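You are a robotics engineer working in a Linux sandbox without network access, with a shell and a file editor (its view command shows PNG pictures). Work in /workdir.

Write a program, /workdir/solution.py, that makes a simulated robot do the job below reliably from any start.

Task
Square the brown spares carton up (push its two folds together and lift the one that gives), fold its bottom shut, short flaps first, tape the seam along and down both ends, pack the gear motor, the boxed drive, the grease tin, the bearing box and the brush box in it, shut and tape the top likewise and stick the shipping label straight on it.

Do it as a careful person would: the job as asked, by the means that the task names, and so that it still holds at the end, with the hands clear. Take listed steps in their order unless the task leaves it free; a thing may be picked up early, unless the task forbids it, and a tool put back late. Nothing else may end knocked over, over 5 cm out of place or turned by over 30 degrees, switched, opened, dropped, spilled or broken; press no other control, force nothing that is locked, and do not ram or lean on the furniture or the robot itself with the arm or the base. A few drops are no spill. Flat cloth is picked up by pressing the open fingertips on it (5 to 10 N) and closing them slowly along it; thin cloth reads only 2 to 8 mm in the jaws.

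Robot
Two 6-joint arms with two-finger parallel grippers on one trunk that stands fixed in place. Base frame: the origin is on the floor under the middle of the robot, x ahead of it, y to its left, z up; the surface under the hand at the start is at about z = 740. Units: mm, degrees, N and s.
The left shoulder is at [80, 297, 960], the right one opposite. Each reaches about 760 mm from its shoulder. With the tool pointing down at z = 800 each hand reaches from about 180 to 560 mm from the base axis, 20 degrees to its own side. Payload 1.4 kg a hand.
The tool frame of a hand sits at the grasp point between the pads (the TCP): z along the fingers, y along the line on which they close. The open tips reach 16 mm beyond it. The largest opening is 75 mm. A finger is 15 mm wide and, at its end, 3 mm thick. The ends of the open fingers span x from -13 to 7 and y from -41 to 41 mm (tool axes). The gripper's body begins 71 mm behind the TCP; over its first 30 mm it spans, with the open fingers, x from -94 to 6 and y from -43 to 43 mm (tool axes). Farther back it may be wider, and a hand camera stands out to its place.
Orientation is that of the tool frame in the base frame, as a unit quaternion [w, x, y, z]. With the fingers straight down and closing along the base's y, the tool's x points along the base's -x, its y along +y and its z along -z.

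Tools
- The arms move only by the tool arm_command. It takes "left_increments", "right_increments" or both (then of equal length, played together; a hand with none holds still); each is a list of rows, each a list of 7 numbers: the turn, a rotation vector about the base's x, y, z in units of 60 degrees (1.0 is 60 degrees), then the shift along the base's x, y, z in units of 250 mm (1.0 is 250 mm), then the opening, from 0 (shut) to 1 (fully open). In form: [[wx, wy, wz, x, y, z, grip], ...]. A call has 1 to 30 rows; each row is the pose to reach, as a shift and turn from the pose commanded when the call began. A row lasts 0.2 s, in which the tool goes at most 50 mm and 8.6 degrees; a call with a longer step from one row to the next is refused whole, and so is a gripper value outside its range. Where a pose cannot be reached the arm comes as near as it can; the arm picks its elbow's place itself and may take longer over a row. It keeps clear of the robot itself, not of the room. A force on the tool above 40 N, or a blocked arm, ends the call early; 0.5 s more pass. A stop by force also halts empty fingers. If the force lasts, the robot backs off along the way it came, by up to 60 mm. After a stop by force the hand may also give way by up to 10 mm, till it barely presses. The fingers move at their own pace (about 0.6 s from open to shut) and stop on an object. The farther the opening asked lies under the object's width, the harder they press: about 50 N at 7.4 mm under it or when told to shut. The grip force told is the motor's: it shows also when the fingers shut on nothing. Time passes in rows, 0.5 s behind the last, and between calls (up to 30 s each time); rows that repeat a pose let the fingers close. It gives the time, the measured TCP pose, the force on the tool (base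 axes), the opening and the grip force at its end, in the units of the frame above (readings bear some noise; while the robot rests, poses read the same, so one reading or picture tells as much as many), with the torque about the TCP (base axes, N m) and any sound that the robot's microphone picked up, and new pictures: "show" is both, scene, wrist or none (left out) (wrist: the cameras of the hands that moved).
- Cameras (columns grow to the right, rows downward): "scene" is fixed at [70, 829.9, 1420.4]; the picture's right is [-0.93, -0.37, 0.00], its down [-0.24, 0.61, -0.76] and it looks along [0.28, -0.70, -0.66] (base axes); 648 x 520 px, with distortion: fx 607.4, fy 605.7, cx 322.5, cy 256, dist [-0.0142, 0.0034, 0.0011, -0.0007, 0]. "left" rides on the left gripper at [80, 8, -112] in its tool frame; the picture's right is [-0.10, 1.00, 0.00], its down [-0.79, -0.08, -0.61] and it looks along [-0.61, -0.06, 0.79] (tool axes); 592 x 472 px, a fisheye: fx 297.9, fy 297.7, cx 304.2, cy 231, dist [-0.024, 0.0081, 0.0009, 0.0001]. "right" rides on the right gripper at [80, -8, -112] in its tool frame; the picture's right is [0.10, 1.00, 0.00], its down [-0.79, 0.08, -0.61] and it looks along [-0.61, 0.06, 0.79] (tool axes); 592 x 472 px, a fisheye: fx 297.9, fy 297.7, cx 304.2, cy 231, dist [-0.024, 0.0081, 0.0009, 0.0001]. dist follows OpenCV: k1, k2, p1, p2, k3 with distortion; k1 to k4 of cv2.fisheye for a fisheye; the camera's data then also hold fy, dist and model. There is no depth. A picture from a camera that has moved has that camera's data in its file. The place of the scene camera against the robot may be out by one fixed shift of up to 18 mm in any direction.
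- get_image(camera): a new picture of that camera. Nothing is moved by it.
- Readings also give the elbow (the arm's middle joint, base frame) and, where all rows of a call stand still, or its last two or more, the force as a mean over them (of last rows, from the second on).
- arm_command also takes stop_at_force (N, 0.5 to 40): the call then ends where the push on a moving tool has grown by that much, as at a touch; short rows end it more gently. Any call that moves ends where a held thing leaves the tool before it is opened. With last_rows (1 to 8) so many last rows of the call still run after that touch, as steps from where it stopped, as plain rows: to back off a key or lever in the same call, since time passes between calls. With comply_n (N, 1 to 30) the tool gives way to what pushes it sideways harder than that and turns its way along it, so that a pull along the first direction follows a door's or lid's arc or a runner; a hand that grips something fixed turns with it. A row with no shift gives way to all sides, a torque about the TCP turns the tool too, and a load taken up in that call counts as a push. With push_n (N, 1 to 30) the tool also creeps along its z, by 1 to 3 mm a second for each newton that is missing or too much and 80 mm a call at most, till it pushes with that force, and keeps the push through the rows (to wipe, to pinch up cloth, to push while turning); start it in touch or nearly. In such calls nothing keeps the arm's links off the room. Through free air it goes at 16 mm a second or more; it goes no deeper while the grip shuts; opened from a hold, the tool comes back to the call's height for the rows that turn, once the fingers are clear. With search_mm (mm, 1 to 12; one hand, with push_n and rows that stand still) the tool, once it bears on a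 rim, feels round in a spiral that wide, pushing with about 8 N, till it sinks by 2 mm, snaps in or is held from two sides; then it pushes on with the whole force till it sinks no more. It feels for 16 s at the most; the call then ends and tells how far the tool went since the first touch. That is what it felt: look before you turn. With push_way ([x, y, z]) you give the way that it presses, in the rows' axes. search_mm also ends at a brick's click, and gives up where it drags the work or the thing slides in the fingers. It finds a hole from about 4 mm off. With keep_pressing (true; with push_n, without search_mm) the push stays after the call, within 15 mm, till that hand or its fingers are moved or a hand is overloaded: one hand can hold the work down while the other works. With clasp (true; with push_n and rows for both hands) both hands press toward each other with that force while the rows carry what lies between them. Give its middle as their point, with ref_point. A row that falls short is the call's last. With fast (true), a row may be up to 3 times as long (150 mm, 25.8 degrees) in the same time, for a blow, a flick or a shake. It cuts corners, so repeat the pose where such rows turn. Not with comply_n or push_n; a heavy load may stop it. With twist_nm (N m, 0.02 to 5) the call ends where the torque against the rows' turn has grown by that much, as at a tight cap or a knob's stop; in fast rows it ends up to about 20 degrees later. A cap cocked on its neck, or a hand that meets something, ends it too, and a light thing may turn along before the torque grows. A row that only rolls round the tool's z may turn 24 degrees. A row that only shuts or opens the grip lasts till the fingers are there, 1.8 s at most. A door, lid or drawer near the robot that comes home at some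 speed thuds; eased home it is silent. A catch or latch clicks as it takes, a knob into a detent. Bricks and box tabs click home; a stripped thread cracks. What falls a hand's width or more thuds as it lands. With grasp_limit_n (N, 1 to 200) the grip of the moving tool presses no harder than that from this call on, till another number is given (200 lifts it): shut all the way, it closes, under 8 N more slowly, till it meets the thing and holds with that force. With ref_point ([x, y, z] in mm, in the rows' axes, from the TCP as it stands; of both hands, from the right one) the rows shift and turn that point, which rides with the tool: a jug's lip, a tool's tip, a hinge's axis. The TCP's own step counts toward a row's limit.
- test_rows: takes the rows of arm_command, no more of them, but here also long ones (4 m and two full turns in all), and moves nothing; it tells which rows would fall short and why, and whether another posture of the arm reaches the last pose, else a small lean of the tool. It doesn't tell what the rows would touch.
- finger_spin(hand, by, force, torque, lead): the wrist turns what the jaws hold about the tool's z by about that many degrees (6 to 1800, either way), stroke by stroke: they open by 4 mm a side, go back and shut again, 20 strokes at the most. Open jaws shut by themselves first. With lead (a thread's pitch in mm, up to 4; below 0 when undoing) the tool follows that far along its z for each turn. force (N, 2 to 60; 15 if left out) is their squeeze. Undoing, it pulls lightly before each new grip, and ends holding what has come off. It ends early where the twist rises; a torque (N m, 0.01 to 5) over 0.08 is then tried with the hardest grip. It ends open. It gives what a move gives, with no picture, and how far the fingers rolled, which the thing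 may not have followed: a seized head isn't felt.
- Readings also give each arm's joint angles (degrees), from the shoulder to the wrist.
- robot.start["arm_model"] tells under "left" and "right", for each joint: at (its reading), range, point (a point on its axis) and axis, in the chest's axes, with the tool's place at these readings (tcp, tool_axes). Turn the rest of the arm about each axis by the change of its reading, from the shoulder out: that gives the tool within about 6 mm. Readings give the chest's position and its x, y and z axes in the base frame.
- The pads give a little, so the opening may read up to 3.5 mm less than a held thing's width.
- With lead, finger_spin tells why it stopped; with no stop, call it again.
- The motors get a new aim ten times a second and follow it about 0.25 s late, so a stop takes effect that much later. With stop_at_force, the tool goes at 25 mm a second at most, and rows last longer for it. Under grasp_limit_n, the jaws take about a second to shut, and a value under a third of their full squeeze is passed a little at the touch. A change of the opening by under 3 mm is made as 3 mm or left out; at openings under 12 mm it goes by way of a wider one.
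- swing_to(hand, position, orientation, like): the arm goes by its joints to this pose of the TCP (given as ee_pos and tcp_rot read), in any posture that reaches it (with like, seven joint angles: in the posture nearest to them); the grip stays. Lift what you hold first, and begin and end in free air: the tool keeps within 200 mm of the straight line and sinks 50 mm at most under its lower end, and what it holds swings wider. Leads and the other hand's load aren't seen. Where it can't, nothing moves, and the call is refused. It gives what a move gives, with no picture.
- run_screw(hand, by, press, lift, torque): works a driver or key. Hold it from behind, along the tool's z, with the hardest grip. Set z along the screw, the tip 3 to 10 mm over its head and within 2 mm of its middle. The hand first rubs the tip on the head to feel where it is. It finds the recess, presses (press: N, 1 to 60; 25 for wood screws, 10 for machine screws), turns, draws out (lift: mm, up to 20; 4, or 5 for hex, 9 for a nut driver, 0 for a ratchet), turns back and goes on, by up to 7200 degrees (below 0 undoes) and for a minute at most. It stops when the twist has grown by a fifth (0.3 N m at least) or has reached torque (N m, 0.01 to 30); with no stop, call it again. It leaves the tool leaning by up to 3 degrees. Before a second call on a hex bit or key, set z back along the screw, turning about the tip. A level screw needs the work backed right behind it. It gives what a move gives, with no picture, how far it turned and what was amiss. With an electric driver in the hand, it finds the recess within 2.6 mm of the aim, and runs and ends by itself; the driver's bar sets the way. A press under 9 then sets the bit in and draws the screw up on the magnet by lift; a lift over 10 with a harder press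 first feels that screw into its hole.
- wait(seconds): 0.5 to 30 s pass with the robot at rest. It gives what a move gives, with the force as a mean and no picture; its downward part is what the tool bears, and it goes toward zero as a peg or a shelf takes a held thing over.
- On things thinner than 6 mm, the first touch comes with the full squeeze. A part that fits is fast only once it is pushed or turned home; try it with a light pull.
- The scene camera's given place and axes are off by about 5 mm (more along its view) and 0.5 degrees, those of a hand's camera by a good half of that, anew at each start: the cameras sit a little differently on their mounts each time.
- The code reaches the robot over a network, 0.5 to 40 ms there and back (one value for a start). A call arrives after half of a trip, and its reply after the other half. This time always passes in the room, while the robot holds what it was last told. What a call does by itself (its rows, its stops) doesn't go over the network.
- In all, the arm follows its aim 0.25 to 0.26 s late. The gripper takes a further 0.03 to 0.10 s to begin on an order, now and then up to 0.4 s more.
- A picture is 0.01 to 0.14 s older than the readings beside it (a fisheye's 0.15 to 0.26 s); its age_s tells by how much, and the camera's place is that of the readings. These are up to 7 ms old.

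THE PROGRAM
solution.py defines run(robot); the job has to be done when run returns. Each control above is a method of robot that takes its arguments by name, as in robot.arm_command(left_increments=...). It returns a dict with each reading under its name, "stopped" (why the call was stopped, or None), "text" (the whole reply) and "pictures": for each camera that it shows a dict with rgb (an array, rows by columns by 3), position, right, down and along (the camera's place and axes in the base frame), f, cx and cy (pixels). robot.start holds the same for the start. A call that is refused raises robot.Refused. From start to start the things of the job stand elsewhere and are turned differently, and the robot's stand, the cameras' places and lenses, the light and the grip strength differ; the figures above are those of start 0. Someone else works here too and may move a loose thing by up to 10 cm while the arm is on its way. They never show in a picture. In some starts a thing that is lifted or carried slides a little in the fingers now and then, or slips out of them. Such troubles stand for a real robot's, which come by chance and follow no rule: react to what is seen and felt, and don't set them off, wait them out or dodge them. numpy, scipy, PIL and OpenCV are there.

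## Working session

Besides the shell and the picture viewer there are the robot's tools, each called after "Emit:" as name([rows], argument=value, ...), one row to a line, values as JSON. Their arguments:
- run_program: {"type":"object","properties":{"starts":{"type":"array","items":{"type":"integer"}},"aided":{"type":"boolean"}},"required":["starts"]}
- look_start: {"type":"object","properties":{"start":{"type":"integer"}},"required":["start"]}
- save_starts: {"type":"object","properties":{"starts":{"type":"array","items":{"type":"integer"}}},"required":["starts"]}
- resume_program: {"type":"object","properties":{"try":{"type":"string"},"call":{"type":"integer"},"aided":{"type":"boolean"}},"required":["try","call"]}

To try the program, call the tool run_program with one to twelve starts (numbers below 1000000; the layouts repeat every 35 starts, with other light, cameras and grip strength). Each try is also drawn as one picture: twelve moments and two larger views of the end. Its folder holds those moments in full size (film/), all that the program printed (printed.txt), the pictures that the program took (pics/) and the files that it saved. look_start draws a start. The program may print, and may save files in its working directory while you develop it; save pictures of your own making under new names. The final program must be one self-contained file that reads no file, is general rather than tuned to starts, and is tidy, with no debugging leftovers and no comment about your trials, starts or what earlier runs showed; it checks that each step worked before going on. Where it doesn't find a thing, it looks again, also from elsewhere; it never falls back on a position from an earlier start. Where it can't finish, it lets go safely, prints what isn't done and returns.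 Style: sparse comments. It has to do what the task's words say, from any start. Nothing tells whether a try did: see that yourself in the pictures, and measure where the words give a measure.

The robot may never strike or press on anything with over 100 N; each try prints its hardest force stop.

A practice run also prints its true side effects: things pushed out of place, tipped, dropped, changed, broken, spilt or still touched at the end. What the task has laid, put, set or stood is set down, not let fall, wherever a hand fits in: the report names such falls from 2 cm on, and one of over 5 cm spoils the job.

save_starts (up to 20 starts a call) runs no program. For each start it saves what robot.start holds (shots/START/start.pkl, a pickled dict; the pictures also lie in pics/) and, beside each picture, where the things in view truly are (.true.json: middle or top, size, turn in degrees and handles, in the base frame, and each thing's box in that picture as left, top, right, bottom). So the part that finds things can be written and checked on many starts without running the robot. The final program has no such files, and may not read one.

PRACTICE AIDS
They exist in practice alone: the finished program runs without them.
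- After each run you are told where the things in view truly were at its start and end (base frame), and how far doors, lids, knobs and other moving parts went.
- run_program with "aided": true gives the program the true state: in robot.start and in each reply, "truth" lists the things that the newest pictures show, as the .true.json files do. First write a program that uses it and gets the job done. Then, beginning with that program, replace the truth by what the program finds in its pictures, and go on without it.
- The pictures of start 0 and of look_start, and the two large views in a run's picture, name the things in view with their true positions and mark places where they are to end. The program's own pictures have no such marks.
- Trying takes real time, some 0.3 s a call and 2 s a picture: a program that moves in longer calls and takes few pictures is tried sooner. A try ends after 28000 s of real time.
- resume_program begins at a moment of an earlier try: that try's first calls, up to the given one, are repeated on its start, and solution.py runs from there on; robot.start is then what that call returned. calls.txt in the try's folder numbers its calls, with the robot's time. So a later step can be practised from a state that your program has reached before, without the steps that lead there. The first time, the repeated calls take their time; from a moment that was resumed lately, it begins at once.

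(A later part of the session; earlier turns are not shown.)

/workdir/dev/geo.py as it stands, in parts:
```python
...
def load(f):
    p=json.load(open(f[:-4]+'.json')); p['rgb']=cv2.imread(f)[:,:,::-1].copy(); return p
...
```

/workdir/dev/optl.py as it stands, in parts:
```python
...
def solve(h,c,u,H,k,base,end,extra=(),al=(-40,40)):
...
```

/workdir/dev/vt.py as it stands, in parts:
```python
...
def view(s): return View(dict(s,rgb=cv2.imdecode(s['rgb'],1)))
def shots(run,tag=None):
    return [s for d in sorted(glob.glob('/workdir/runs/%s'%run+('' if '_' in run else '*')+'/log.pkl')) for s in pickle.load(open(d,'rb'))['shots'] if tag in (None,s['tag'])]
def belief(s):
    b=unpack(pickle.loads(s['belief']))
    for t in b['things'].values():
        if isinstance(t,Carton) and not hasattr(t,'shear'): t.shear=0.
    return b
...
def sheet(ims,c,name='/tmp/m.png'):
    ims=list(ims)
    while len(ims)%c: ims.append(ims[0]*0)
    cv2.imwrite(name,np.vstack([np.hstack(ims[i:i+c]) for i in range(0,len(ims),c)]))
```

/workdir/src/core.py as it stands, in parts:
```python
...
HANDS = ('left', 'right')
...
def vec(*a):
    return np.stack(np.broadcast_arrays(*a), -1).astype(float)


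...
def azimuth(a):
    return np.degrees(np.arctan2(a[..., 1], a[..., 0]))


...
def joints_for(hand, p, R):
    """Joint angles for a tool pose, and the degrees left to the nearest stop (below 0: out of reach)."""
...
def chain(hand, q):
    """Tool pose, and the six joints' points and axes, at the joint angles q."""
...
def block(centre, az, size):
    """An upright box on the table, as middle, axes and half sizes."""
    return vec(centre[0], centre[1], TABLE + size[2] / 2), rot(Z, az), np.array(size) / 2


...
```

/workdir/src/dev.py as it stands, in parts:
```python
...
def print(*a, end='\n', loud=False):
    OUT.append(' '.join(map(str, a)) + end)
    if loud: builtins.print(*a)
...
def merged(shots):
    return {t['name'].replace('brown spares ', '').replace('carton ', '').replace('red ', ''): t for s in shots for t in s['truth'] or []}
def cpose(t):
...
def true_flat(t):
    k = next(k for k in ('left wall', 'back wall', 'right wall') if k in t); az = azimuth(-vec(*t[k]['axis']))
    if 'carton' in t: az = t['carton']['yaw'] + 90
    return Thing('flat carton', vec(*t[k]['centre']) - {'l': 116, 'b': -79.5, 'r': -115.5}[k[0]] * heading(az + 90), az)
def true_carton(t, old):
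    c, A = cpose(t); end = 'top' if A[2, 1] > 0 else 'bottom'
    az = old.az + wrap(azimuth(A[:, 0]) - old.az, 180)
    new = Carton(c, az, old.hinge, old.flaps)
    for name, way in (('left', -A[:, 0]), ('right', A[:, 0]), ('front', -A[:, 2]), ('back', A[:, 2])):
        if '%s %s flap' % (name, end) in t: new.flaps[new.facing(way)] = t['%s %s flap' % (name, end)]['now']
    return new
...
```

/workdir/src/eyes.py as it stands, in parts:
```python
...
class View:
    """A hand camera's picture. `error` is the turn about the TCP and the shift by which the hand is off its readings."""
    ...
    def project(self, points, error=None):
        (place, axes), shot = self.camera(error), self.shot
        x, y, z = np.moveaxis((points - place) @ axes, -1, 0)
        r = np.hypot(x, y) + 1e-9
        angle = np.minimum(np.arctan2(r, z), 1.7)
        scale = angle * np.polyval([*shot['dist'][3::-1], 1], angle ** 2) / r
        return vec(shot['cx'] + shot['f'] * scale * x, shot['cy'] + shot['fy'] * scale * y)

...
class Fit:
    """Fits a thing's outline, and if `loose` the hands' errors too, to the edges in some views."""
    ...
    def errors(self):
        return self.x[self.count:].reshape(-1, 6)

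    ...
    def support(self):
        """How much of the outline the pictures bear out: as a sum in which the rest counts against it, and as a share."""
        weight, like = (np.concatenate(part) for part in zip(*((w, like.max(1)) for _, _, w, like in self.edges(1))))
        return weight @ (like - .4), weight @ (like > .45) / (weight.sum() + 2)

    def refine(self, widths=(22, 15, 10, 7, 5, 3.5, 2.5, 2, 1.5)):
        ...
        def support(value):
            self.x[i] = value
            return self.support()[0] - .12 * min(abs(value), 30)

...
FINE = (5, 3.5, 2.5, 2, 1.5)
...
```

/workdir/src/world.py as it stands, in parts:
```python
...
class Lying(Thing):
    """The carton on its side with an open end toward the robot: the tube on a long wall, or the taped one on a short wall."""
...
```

View /tmp/m.png

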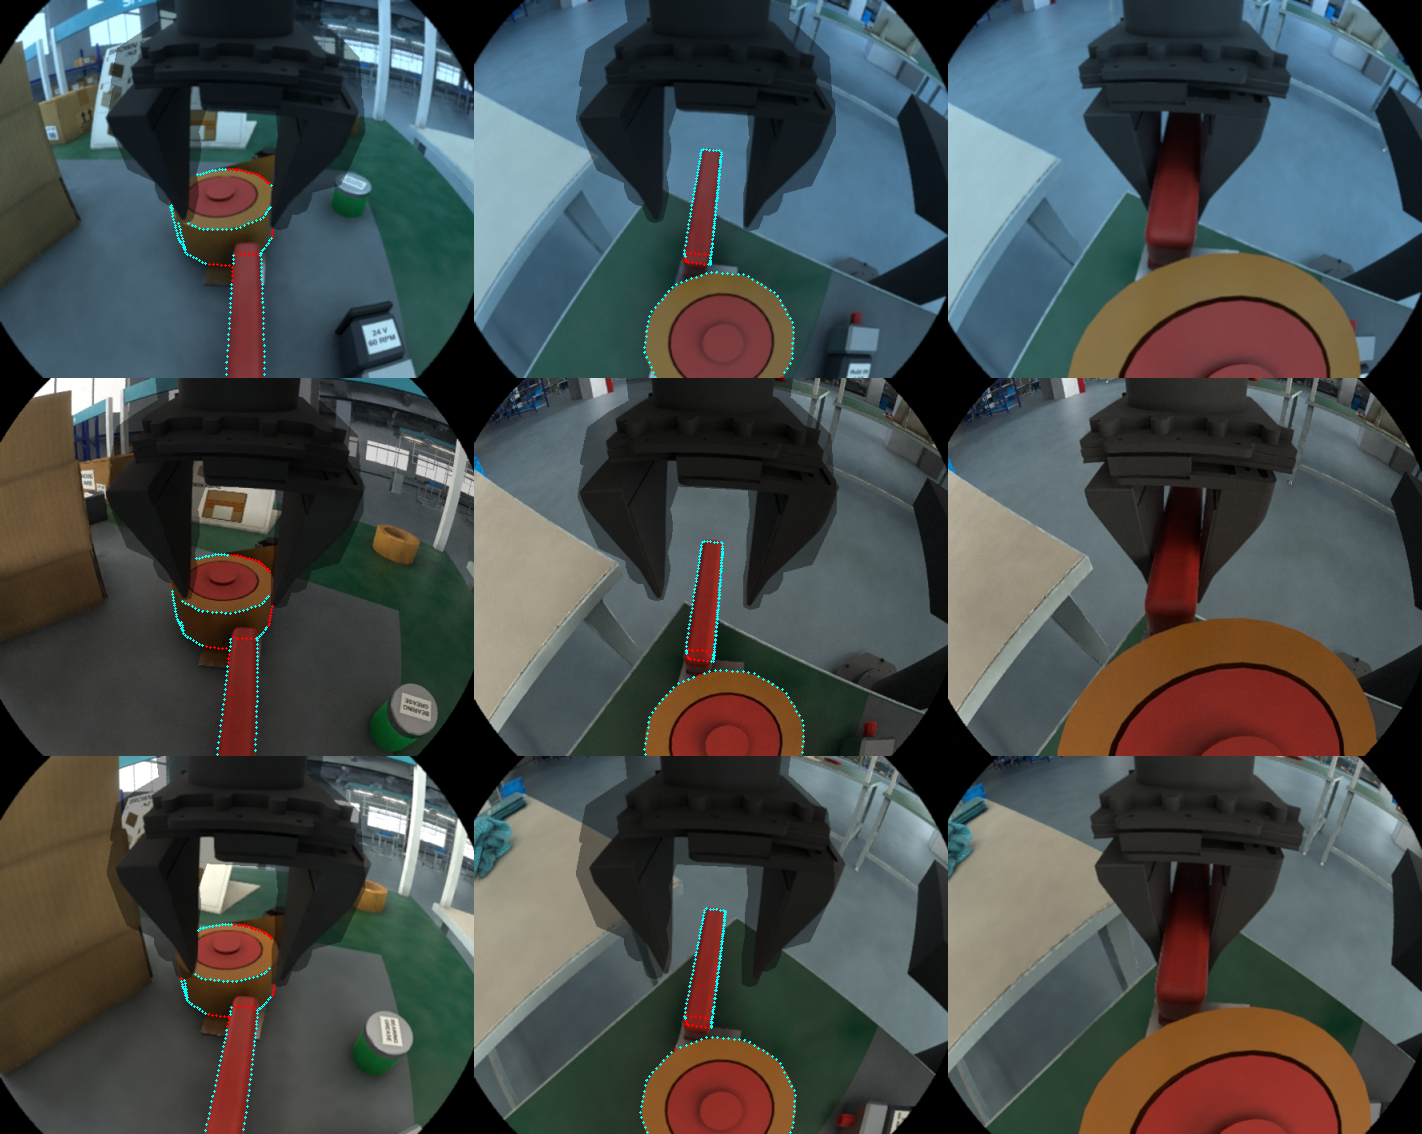

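```bash
cd /workdir; echo 'print=builtins.print' >> dev/vt.py; cat > /tmp/e.py <<'EOF'
exec(open('/workdir/dev/vt.py').read())
NOTE=lambda *a:None
View.DOUBT=vec(6,6,6,20,20,20)
class Scene(Thing):
    def __init__(s,parts): s.name='carton'; s.parts=parts; s.centre=vec(0,0,0); s.az=0
    def outline(s): return s.parts
    def varied(s,x): return s
def true_boxes(t,b):
    c=b['things'].get('carton')
    if c is None or c.name=='flat carton': return true_flat(t).outline()
    p,A=cpose(t); w=[v['now'] for k,v in t.items() if k.endswith('t wall')][0]
    if c.name=='carton':
        T=true_carton(t,c); return T.outline()
    if c.name=='tube': return Lying('tube',p,azimuth(A[:,1])).outline()
    return Lying('lying carton',p+38.5*A[:,1],azimuth(-A[:,1])).outline()
out=[]
for r in sys.argv[1:]:
    L=shots(r)
    for k,s in enumerate(L):
        if not s['tag'].startswith(('look/see','survey','square')) or not s['truth']: continue
        t=merged([x for x in L if abs(x['time']-s['time'])<.5]); b=belief(s)
        try: parts=true_boxes(t,b)
        except Exception as e: continue
        v=view(s); f=Fit([v],Scene(parts),(1,)).refine((30,22,15,10,7)+FINE+(1.5,))
        h=s['hand']; p,R,_=s['poses'][h]; q=joints_for(h,p,R)[0]
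        out.append((r,k,h,q,f.errors[0],f.support()[1],p,R))
        print(r,k,h[0],np.round(q),'err',f.errors[0],'%.2f'%f.support()[1])
pickle.dump(out,open('/tmp/err_%s.pkl'%sys.argv[1],'wb'))
EOF
python3 /tmp/e.py 102_start13 | sort -k3,3 -s; python3 /tmp/e.py 102_start1 | sort -k3,3 -s | grep " r "
```

```text
102_start13 0 l [  2. -11. 100.  81.  90.   3.] err [-2.   0.1  3.3  7.3 -2.4  8.7] 0.99
102_start13 2 l [-18.  -2.  86.  78.  91.   2.] err [-1.7 -0.8  1.9  6.4 -2.7 14.5] 0.98
102_start13 4 l [16.  4. 77. 79. 91.  2.] err [-1.8  1.   3.   5.1 -0.6 12.1] 0.99
102_start13 6 l [ 30.  13. 102.  49.  69.  10.] err [0.1 2.3 3.6 4.3 4.1 4.7] 0.87
102_start13 8 l [  3.  25. 119.  16.  57.  10.] err [-1.5  1.4  2.4 -0.8  1.6  9.8] 0.77
102_start13 10 l [19. 10. 87. 70. 59. 22.] err [-0.4  0.9  3.   1.8  5.5  9.9] 0.91
102_start13 12 l [ 49.   9.  67.  83.  96. -29.] err [-2.4  1.5  2.7 -4.3  2.   0.5] 0.84
102_start13 14 l [14. 11. 74. 83. 56. 27.] err [-1.8  1.4  2.3  1.2  8.3  1.9] 0.87
102_start13 16 l [13. 12. 73. 81. 55. 33.] err [-2.6  0.5  1.6 -0.2  7.9  3.7] 0.86
102_start13 21 l [ 51.  10.  66.  83.  98. -30.] err [-2.5  1.7  1.9 -0.1  0.8 -1.4] 0.88
102_start13 23 l [15. 16. 69. 82. 56. 29.] err [-3.3  0.9  1.8 -0.1 11.1 -2.6] 0.93
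102_start13 1 r [  2. -12. 101.  81.  90.   2.] err [  5.    3.2  -3.9   3.5 -12.1 -10.7] 0.99
102_start13 3 r [-18.  -2.  86.  78.  90.   1.] err [  5.8   1.   -3.4  -4.4  -2.3 -11. ] 0.97
102_start13 5 r [15.  3. 79. 77. 91.  1.] err [  4.5   4.5  -3.3   1.9 -19.   -8.7] 0.99
102_start13 7 r [ 24.   5. 111.  50.  70.   3.] err [  2.5   5.5  -3.7   1.5 -20.   -2.7] 0.87
102_start13 9 r [ 10.   8. 134.  11.  81.  18.] err [  3.3   3.6  -4.3 -15.2  -5.1  -1. ] 0.85
102_start13 11 r [20.  9. 85. 72. 63. 15.] err [  2.6   4.4  -3.6  -1.8 -13.1  -4.9] 0.93
102_start13 13 r [ 65. -14. 104.  60. 115. -69.] err [ -1.3   4.4  -2.2   3.9 -15.1 -13.3] 0.94
102_start13 15 r [15. 11. 75. 81. 55. 30.] err [ 1.3  6.  -3.5  3.7 -8.5  2.4] 0.90
102_start13 17 r [17. 13. 70. 82. 59. 27.] err [ 1.   5.2 -4.6 -2.3 -8.   2.9] 0.83
102_start13 22 r [ 65. -22. 116.  52. 116. -81.] err [ -0.4   5.3  -2.8   4.5 -14.6 -14.9] 0.78
102_start13 24 r [ 6.  3. 94. 68. 47. 54.] err [  2.6   6.5  -2.9   8.8 -11.7   4.4] 0.92
102_start1 1 r [  1. -11. 101.  81.  90.   1.] err [  2.3  -1.   -0.3   8.3 -11.1 -12.4] 0.94
102_start1 3 r [-18.  -2.  86.  78.  91.   1.] err [ 1.1 -0.4 -1.2 -0.2 -2.8 -1.3] 0.75
102_start1 5 r [16.  4. 78. 78. 90.  1.] err [ 2.2 -0.8 -0.5  4.7 -7.8 -6.6] 0.92
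102_start1 7 r [ 33.  16. 100.  49.  69.  10.] err [ 1.6  0.  -1.   5.3 -6.9 -1.4] 0.86
102_start1 9 r [ 18.  19. 118.  24.  79.  20.] err [ 1.4 -0.9 -0.8  0.9 -0.1 -3.9] 0.78
102_start1 11 r [24. 10. 84. 73. 65. 11.] err [ 1.9 -0.5 -0.7  2.4 -4.7 -7.1] 0.96
102_start1 13 r [15. 13. 71. 83. 58. 25.] err [-0.5 -0.2 -2.6  1.   6.8 -6.4] 0.74
102_start1 15 r [13. 11. 75. 82. 55. 29.] err [-0.3 -0.1 -1.2  3.   2.7 -2.5] 0.84
102_start1 17 r [17. 13. 70. 82. 59. 27.] err [ 0.2 -0.4 -1.5  3.6 -2.5 -1. ] 0.83
102_start1 22 r [ 65. -18. 113.  51. 115. -81.] err [ 1.4  0.8 -0.6 -2.3 -2.8 -0.4] 0.83
102_start1 24 r [ 7.  4. 94. 65. 47. 59.] err [-0.1  0.3 -0.7  2.1 -4.2  0. ] 0.86
102_start1 31 r [  5. -13. 120.  42.  44. 100.] err [ 0.3  1.7 -0.4  7.5 -5.8 -1.5] 0.73
102_start1 33 r [ -3.  -8. 102.  74.  41.  62.] err [-1.  -0.3 -0.1  5.8 -5.6  9.2] 0.96
102_start1 35 r [32. 12. 81. 71. 76. -1.] err [ 0.7 -0.6 -0.1  0.8 -2.  -3.6] 0.83
102_start1 37 r [33. 12. 81. 71. 77. -3.] err [ 0.6 -1.  -0.4 -0.3 -3.  -4.3] 0.91
102_start1 39 r [  8.   5. 108.  53.  49.  49.] err [-0.4 -0.8 -0.6  1.3  1.3 -4.7] 0.96
102_start1 47 r [ 55.   0. 100.  57. 103. -41.] err [ 1.  -0.7  0.3 -3.2  1.2 -5. ] 0.89
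102_start1 51 r [31. 14. 78. 72. 76. -1.] err [ 0.4 -1.  -0.5  0.3  1.2 -4.3] 0.91
```

```bash
cd /workdir; (python3 /tmp/e.py 102_start0 >/dev/null & python3 /tmp/e.py 102_start7 > /dev/null; wait); cat > /tmp/f.py <<'EOF'
exec(open('/workdir/dev/vt.py').read())
for r in ('102_start13','102_start1','102_start0'):
  D=pickle.load(open('/tmp/err_%s.pkl'%r,'rb'))
  for h in HANDS:
    S=[d for d in D if d[2]==h and d[5]>.8]
    for model in ('joints','joints+tool','wrist about tcp'):
        A=[];b=[]
        for _,k,_,q,e,sh,p,R in S:
            _,_,pts,ax=chain(h,q)
            J=np.vstack([ax.T,np.cross(ax,p-pts).T*np.pi/180])
            if model=='wrist about tcp': J=np.hstack([J,np.vstack([ax.T,0*ax.T])[:,3:]])
            if model=='joints+tool': J=np.hstack([J,np.vstack([0*R,R])/1.0])
            # weigh by what the camera sees: error at a point 250 mm ahead
            tgt=R@vec(80,0,-112)+R@vec(-.3,0,.95)*330
            T=np.block([[EYE*2.5,0*EYE],[np.cross(tgt,EYE)*np.pi/180,EYE]])
            T=np.vstack([T,np.hstack([0*EYE,EYE*.3])])
            A.append(T@J); b.append(T@e)
        A=np.vstack(A); b=np.concatenate(b); n=A.shape[1]
        pr=np.array([1.5]*3+[3]*3+[5]*(n-6))
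        x=np.linalg.solve(A.T@A/4+np.diag(pr**-2.),A.T@b/4); res=(b-A@x).reshape(-1,9)
        print(r,h,len(S),model,x,'rms before',np.sqrt((b.reshape(-1,9)**2).mean(0))[:6],'after',np.sqrt((res**2).mean(0))[:6])
EOF
python3 /tmp/f.py
```

```text
102_start13 left 10 joints [-0.8  0.4 -1.5  1.  -1.   2.2] rms before [5.2 3.2 6.5 4.7 4.3 8.1] after [2.8 1.5 1.5 3.6 4.8 4.7]
102_start13 left 10 joints+tool [ -0.4   0.6   0.2  -0.9  -1.3   2.6  -1.    3.4 -10.5] rms before [5.2 3.2 6.5 4.7 4.3 8.1] after [2.4 1.6 1.6 3.1 2.5 4.4]
102_start13 left 10 wrist about tcp [-0.6  1.2 -2.6  2.2 -0.8 -1.7 -1.2 -0.7  4.3] rms before [5.2 3.2 6.5 4.7 4.3 8.1] after [2.3 1.5 1.5 3.7 4.6 4.3]
102_start13 right 10 joints [-3.2  0.3  1.3  1.1 -3.1  1.9] rms before [ 8.4 11.7  9.  10.5 10.8 10.9] after [2.8 2.4 1.7 4.8 4.1 2.8]
102_start13 right 10 joints+tool [-3.1  0.6  1.5  0.7 -3.3  2.1  0.3 -1.6 -3. ] rms before [ 8.4 11.7  9.  10.5 10.8 10.9] after [2.7 2.2 1.7 4.4 4.2 3. ]
102_start13 right 10 wrist about tcp [-3.  -2.1  3.9 -2.4 -2.1  1.4  4.  -1.5  0.6] rms before [ 8.4 11.7  9.  10.5 10.8 10.9] after [2.5 1.7 1.5 4.1 4.1 1.9]
102_start1 left 17 joints [ 0.3  2.4 -1.9  2.1  1.6 -2.1] rms before [ 6.8  3.8  4.3  5.3 10.4 12.5] after [2.1 1.7 1.5 3.3 5.1 4.6]
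102_start1 left 17 joints+tool [ 0.2  2.2 -2.2  2.5  1.7 -2.1  0.3 -0.5  3.1] rms before [ 6.8  3.8  4.3  5.3 10.4 12.5] after [2.1 1.7 1.4 3.1 4.9 4.8]
102_start1 left 17 wrist about tcp [ 0.4  2.7 -2.2  2.5  2.  -0.7 -0.5 -0.3 -1.4] rms before [ 6.8  3.8  4.3  5.3 10.4 12.5] after [2.1 1.7 1.5 3.6 5.  4.5]
102_start1 right 14 joints [-0.7 -0.5  1.6 -1.9 -0.5  0.1] rms before [3.1 1.7 1.8 5.9 3.3 4.5] after [2.3 1.2 1.1 3.2 2.8 3.6]
102_start1 right 14 joints+tool [-0.5 -0.2  2.  -2.6 -0.5  0.3  0.7 -0.2 -4.1] rms before [3.1 1.7 1.8 5.9 3.3 4.5] after [2.3 1.2 1.1 2.8 2.6 3.7]
102_start1 right 14 wrist about tcp [-0.7 -0.6  1.6 -2.  -0.6 -0.4  0.1  0.1  0.6] rms before [3.1 1.7 1.8 5.9 3.3 4.5] after [2.4 1.2 1.1 3.2 2.8 3.5]
102_start0 left 12 joints [ 0.1  1.6 -1.2  0.4  0.5 -3. ] rms before [4.1 4.2 6.  3.6 4.8 6.6] after [2.3 2.1 1.9 1.9 4.5 3.2]
102_start0 left 12 joints+tool [-0.   1.  -1.2  1.1  0.9 -3.2 -2.3 -3.3  3.8] rms before [4.1 4.2 6.  3.6 4.8 6.6] after [2.  1.8 1.9 1.8 4.1 3.4]
102_start0 left 12 wrist about tcp [ 0.   2.7 -2.2  2.  -0.  -1.1 -2.1  1.1 -1.9] rms before [4.1 4.2 6.  3.6 4.8 6.6] after [1.9 1.8 1.8 2.  4.3 2.6]
102_start0 right 11 joints [-2.2  0.4  0.3  0.9 -3.5 -3.4] rms before [5.5 4.  5.  8.3 6.3 9.7] after [2.4 1.5 1.5 4.7 3.5 3.7]
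102_start0 right 11 joints+tool [-2.   0.4  0.8  0.4 -2.9 -3.4  0.8  4.8 -1.8] rms before [5.5 4.  5.  8.3 6.3 9.7] after [2.2 1.6 1.4 4.4 2.3 3.8]
102_start0 right 11 wrist about tcp [-2.1 -0.4  1.3 -0.3 -2.7  2.5  1.3 -0.4 -6.1] rms before [5.5 4.  5.  8.3 6.3 9.7] after [2.2 1.5 1.4 4.3 2.5 3.7]
```

```bash
cd /workdir; cat > /tmp/h.py <<'EOF'
exec(open('/workdir/dev/vt.py').read())
ims=[]
for r in ('102_start13','102_start1','102_start0','102_start7','099_start2'):
    L=shots(r)
    for k in (0,1):
        s=L[k]; v=view(s); p,R,o=s['poses'][s['hand']]
        cam=(s['position']-p)@R
        P=p+np.array([(x,y,16) for x in (-7,7) for y in (-3,3)]+[(0,0,0)])@R.T
        px=v.project(P); c=px.mean(0).astype(int); K=6
        im=cv2.resize(s['rgb'] if 0 else cv2.imdecode(s['rgb'],1)[c[1]-25:c[1]+25,c[0]-25:c[0]+25,::-1],None,fx=K,fy=K,interpolation=cv2.INTER_CUBIC).copy()
        im=np.uint8(255*(im/255)**.6)
        for q in px: cv2.circle(im,tuple(np.int32((q-c+25.5)*K)),2,(0,255,255),-1)
        ims.append(np.ascontiguousarray(im[::-1,::-1])); print(r,s['hand'],cam,round(s['cx']),round(s['cy']),round(s['f']),o)
sheet(ims[::2]+ims[1::2],5)
EOF
python3 /tmp/h.py
```

```text
102_start13 left [  80.     7.5 -111.4] 304 231 298 0.0
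102_start13 right [  80.5   -6.5 -111.8] 304 231 298 0.0
102_start1 left [  80.     8.  -111.5] 304 231 298 0.0
102_start1 right [  81.2   -7.9 -111.5] 304 231 298 0.0
102_start0 left [  79.8    7.9 -111.3] 304 231 298 0.0
102_start0 right [  81.    -6.3 -111.4] 304 231 298 0.0
102_start7 left [  79.9    7.9 -111.6] 304 231 298 0.0
102_start7 right [  79.6   -7.2 -111.3] 304 231 298 0.0
099_start2 left [  79.7    7.9 -111.5] 304 231 298 0.0
099_start2 right [  80.9   -7.8 -111.5] 304 231 298 0.0
```

View /tmp/m.png

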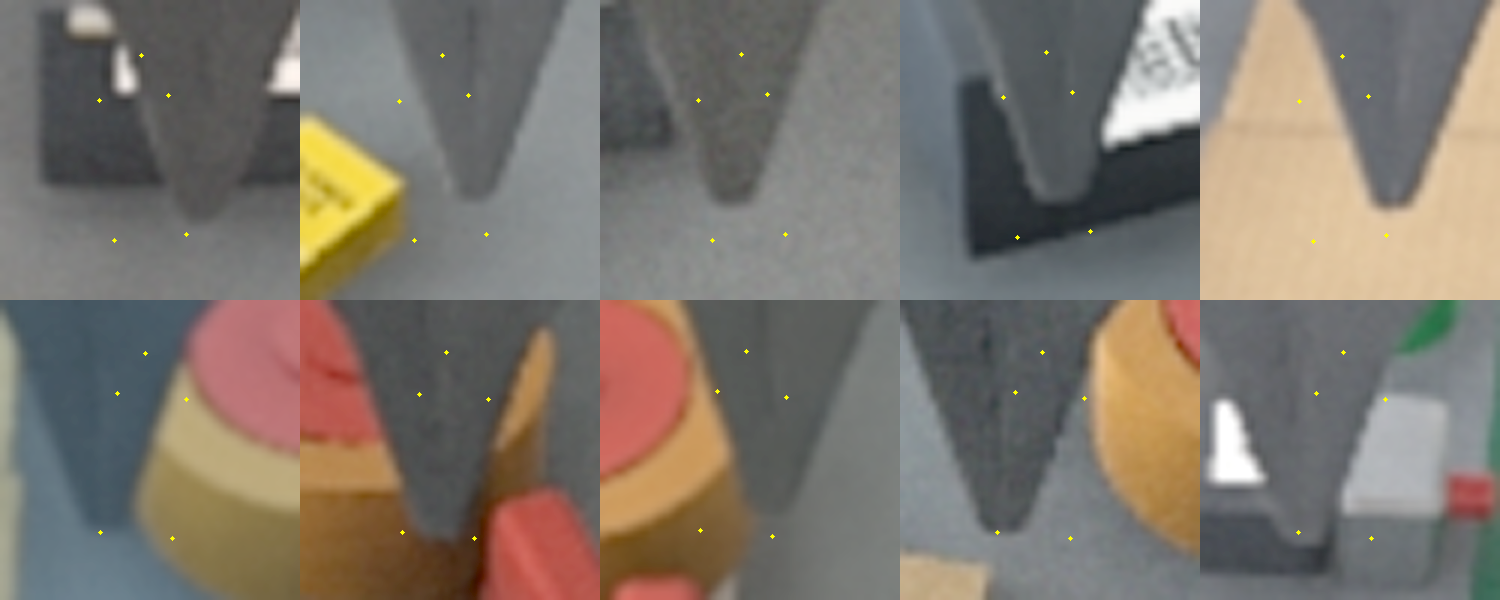

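```bash
cd /workdir; ls; wc -l src/*.py; cat src/core.py
```

```text
__pycache__
data
dev
pics
runs
shots
solution.py
src
start0
  185 src/arms.py
  220 src/core.py
  148 src/dev.py
  311 src/eyes.py
  839 src/job.py
   11 src/mk.py
  138 src/world.py
 1852 total
"""Set up the brown spares carton, tape its bottom, pack it, tape its top and label it."""
import re
from copy import copy
from itertools import product

import cv2
import numpy as np
from scipy.spatial.transform import Rotation

X, Y, Z = EYE = np.eye(3)
HANDS = ('left', 'right')
SIDE = {'left': 1, 'right': -1}
OTHER = {'left': 'right', 'right': 'left'}
TABLE = 740.0
TIP = 16.0
LIMITS = np.array([[-148, 173], [-88, 118], [2, 175], [-88, 88], [2, 178], [-118, 118]], float)
STIFFNESS = np.array([80, 80, 80, 10, 10, 10.0])  # N m per radian


class Failed(Exception):
    """A step did not work."""


# Geometry. Most of these functions take whole batches.

def vec(*a):
    return np.stack(np.broadcast_arrays(*a), -1).astype(float)


def dot(a, b):
    return (a * b).sum(-1)


def norm(a):
    return np.sqrt(dot(a, a))


def unit(a):
    return a / np.maximum(norm(a), 1e-9)[..., None]


def sin(deg):
    return np.sin(np.radians(deg))


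def cos(deg):
    return np.cos(np.radians(deg))


def heading(deg):
    return vec(cos(deg), sin(deg), 0)


def azimuth(a):
    return np.degrees(np.arctan2(a[..., 1], a[..., 0]))


def wrap(deg, period=360):
    return (deg + period / 2) % period - period / 2


def rot(axis, deg):
    w = unit(axis) * np.radians(deg)[..., None]
    return Rotation.from_rotvec(w.reshape(-1, 3)).as_matrix().reshape(*w.shape, 3)


def turn_between(A, B):
    """The rotation vector, in degrees, that takes A to B."""
    return Rotation.from_matrix(B @ np.swapaxes(A, -1, -2)).as_rotvec(degrees=True)


def apply(R, a):
    return dot(R, np.asarray(a)[..., None, :])


def frame(z, x):
    """Tool axes with the fingers along z and the camera's side toward x."""
    z = unit(z)
    x = unit(x - dot(x, z)[..., None] * z)
    x, z = np.broadcast_arrays(x, z)
    return np.stack([x, np.cross(z, x), z], -1)


def aimed(az, tilt, roll=0):
    """Fingers leaning from straight down toward az; with no roll the camera is underneath."""
    return rot(Z, az) @ rot(-Y, tilt) @ frame(-Z, -X) @ rot(Z, roll)


def search(score, lo, hi, size=240, rounds=7, first=None):
    """Maximises a batched score within bounds."""
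    rng = np.random.default_rng(1)
    lo, hi = np.asarray(lo, float), np.asarray(hi, float)
    x = rng.uniform(lo, hi, (3 * size, len(lo)))
    if first is not None:
        x = np.vstack([first, x])
    s = score(x)
    for k in range(rounds):
        best = np.argsort(-s)[:size // 12]
        step = (hi - lo) * .1 * .04 ** (k / rounds)
        new = np.clip(x[rng.choice(best, size)] + step * rng.normal(size=(size, len(lo))), lo, hi)
        x, s = np.vstack([x[best], new]), np.concatenate([s[best], score(new)])
    return x[np.argmax(s)], s.max()


# The arms' kinematics and shape.

def joints_for(hand, p, R):
    """Joint angles for a tool pose, and the degrees left to the nearest stop (below 0: out of reach)."""
    s, x, z = SIDE[hand], R[..., 0], R[..., 2]
    w = p - 166.3 * z - 44 * x - vec(60, 300 * s, 960)
    az = azimuth(w)
    e = heading(az)
    pitch = wrap(np.degrees(np.arctan2(dot(z, e), z[..., 2])) - 135) + 135
    r, h = dot(w, e) - 20 - 74 * sin(pitch), w[..., 2] - 74 * cos(pitch)
    c = (r * r + h * h - 264 ** 2 - 252.25 ** 2) / (2 * 264 * 252.25)
    bend = np.degrees(np.arccos(np.clip(c, -1, 1)))
    q2 = np.degrees(np.arctan2(r, h) - np.arctan2(252.25 * sin(bend), 264 + 252.25 * cos(bend)))
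    out = np.degrees(np.arcsin(np.clip(dot(z, heading(az + 90)), -1, 1)))
    x0 = cos(pitch)[..., None] * e - sin(pitch)[..., None] * Z
    roll = np.degrees(np.arctan2(dot(x, np.cross(z, x0)), dot(x, x0)))
    q = vec(-s * az, q2, bend + 13.76, pitch - q2 - bend - 13.76, 90 + s * out, -s * roll)
    room = np.minimum(q - LIMITS[:, 0], LIMITS[:, 1] - q).min(-1)
    return q, np.minimum(room, (bend - 10) / 2) - 100 * np.maximum(c - 1, 0)


def chain(hand, q):
    """Tool pose, and the six joints' points and axes, at the joint angles q."""
    s = SIDE[hand]
    q1, q2, q3, q4, q5, q6 = np.moveaxis(q, -1, 0)[..., None]
    e, n = heading(-s * q1[..., 0]), heading(90 - s * q1[..., 0])

    def way(t):
        return sin(t) * e + cos(t) * Z

    pitch = q2 + q3 + q4
    base = vec(60, 300 * s, 960) + 0 * e
    shoulder = base + 20 * e
    elbow = shoulder + 264 * way(q2)
    wrist = elbow + 252.25 * way(q2 + q3 - 13.76)
    w, x0 = wrist + 74 * way(pitch), way(pitch + 90)
    z = sin(q5) * way(pitch) - s * cos(q5) * n
    R = frame(z, cos(q6) * x0 - s * sin(q6) * np.cross(z, x0))
    points = np.stack([base, shoulder, elbow, wrist, w, w], -2)
    return w + 44 * R[..., 0] + 166.3 * z, R, points, np.stack([-s * Z + 0 * e, n, n, n, -s * x0, -s * z], -2)


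def pressing(hand, p, R, *loads):
    """The pose to command so that the soft arm rests at (p, R) while it exerts the loads (force, point)."""
    q, room = joints_for(hand, p, R)
    if room < -5:
        return p, R
    points, axes = chain(hand, q)[2:]
    torque = sum(dot(axes, np.cross(at - points, force)) for force, at in loads) / 1000
    return chain(hand, q + np.degrees(torque / STIFFNESS))[:2]


PALM = np.array([(x, y, -77, 12) for x in (-84, -57, -30, -3) for y in (-33, -11, 11, 33)]
                + [(-44, 0, z, 31) for z in (-110, -140, -170)] + [(-80, 0, -96, 15), (91, -8, -124, 22), (91, 8, -124, 22)]
                + [(x, 0, -122, 12) for x in (0, 22, 44, 66)], float)
FINGER = np.array([(x, r, z, r) for z, r, xs in ((14, 2, (-6, 5)), (2, 3.5, (-17, -7, 4)), (-12, 6, (-28, -14, 1)),
                                                 (-28, 8, (-42, -22, -1)), (-48, 11, (-80, -55, -30, -4))) for x in xs], float)


def hand_balls(opening, fingers=True):
    """The gripper as balls (x, y, z, radius) in the tool's axes."""
    one = FINGER + (0, opening / 2, 0, 0)
    return np.vstack([one, one * (1, -1, 1, 1), PALM]) if fingers else PALM


def arm_balls(hand, q, balls):
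    """Centres and radii of the given balls, which ride on the tool, and of those of the arm."""
    p, R, at, axes = chain(hand, q)
    up = -SIDE[hand] * axes[..., 4, :]
    shoulder, elbow, wrist, w = (at[..., k, :] for k in (1, 2, 3, 4))
    links = [(w + t * up, 31) for t in (15, -15, -45, -70)] + [(wrist + t * axes[..., 3, :], 33) for t in (-15, 15)]
    links += [(wrist + t * (elbow - wrist), 37) for t in np.linspace(.15, 1, 6)]
    links += [(elbow + t * (shoulder - elbow), 42) for t in (.2, .4, .6)]
    centres = np.concatenate([p[..., None, :] + balls[:, :3] @ np.swapaxes(R, -1, -2), np.stack([c for c, _ in links], -2)], -2)
    return centres, np.concatenate([balls[:, 3], [r for _, r in links]])


def block(centre, az, size):
    """An upright box on the table, as middle, axes and half sizes."""
    return vec(centre[0], centre[1], TABLE + size[2] / 2), rot(Z, az), np.array(size) / 2


def gaps(centres, radii, boxes):
    """The distance from each ball to the nearest box."""
    flat = centres.reshape(-1, 3).astype(np.float32)
    least = np.full(len(flat), 999, np.float32)
    for middle, axes, half in boxes:
        d = np.abs(np.float32(axes.T) @ flat.T - np.float32(middle @ axes)[:, None]) - np.float32(half)[:, None]
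        least = np.minimum(least, np.sqrt((np.maximum(d, 0) ** 2).sum(0)) + np.minimum(d.max(0), 0))
    return least.reshape(centres.shape[:-1]) - radii


def link_box(a, b, r):
    return (a + b) / 2, frame(b - a, X if abs(unit(b - a)[0]) < .9 else Y), vec(r, r, norm(b - a) / 2 + r / 2)


def arm_boxes(hand, p, R, opening):
    at, axes = chain(hand, joints_for(hand, p, R)[0])[2:]
    up = -SIDE[hand] * axes[4]
    parts = [((x, s * (opening / 2 + y), z), (dx, y, dz)) for s in (1, -1)
             for x, y, z, dx, dz in ((-5, 3.5, 7, 12, 9), (-15, 7, -12, 22, 10), (-40, 13, -46, 47, 24))]
    parts += [((-44, 0, -78), (51, 45, 10)), ((-44, 0, -140), (30, 30, 56)), ((46, 0, -124), (62, 24, 18))]
    return [(p + R @ vec(*c), R, vec(*half)) for c, half in parts] + [
        link_box(at[4] + 15 * up, at[4] - 74 * up, 34), link_box(at[2], at[3], 36), link_box(at[1], at[2], 40)]


TOP = (vec(400, 0, TABLE - 200), EYE, vec(1500, 1500, 200))
TRUNK = [(vec(60, 300 * s, 850), EYE, vec(50, 50, 115)) for s in (1, -1)] + [
    (vec(-80, 0, 1100), EYE, vec(55, 50, 400)), (vec(0, 0, 750), EYE, vec(162, 460, 112))]


def ease(hand, p, R, balls, boxes, joints=True):
    """How well poses can be taken: the least of the joints' room in degrees and the clearance in millimetres."""
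    q, room = joints_for(hand, p, R)
    clear = gaps(*arm_balls(hand, q, balls), boxes).min(-1)
    return np.minimum(room, clear) if joints else clear
```

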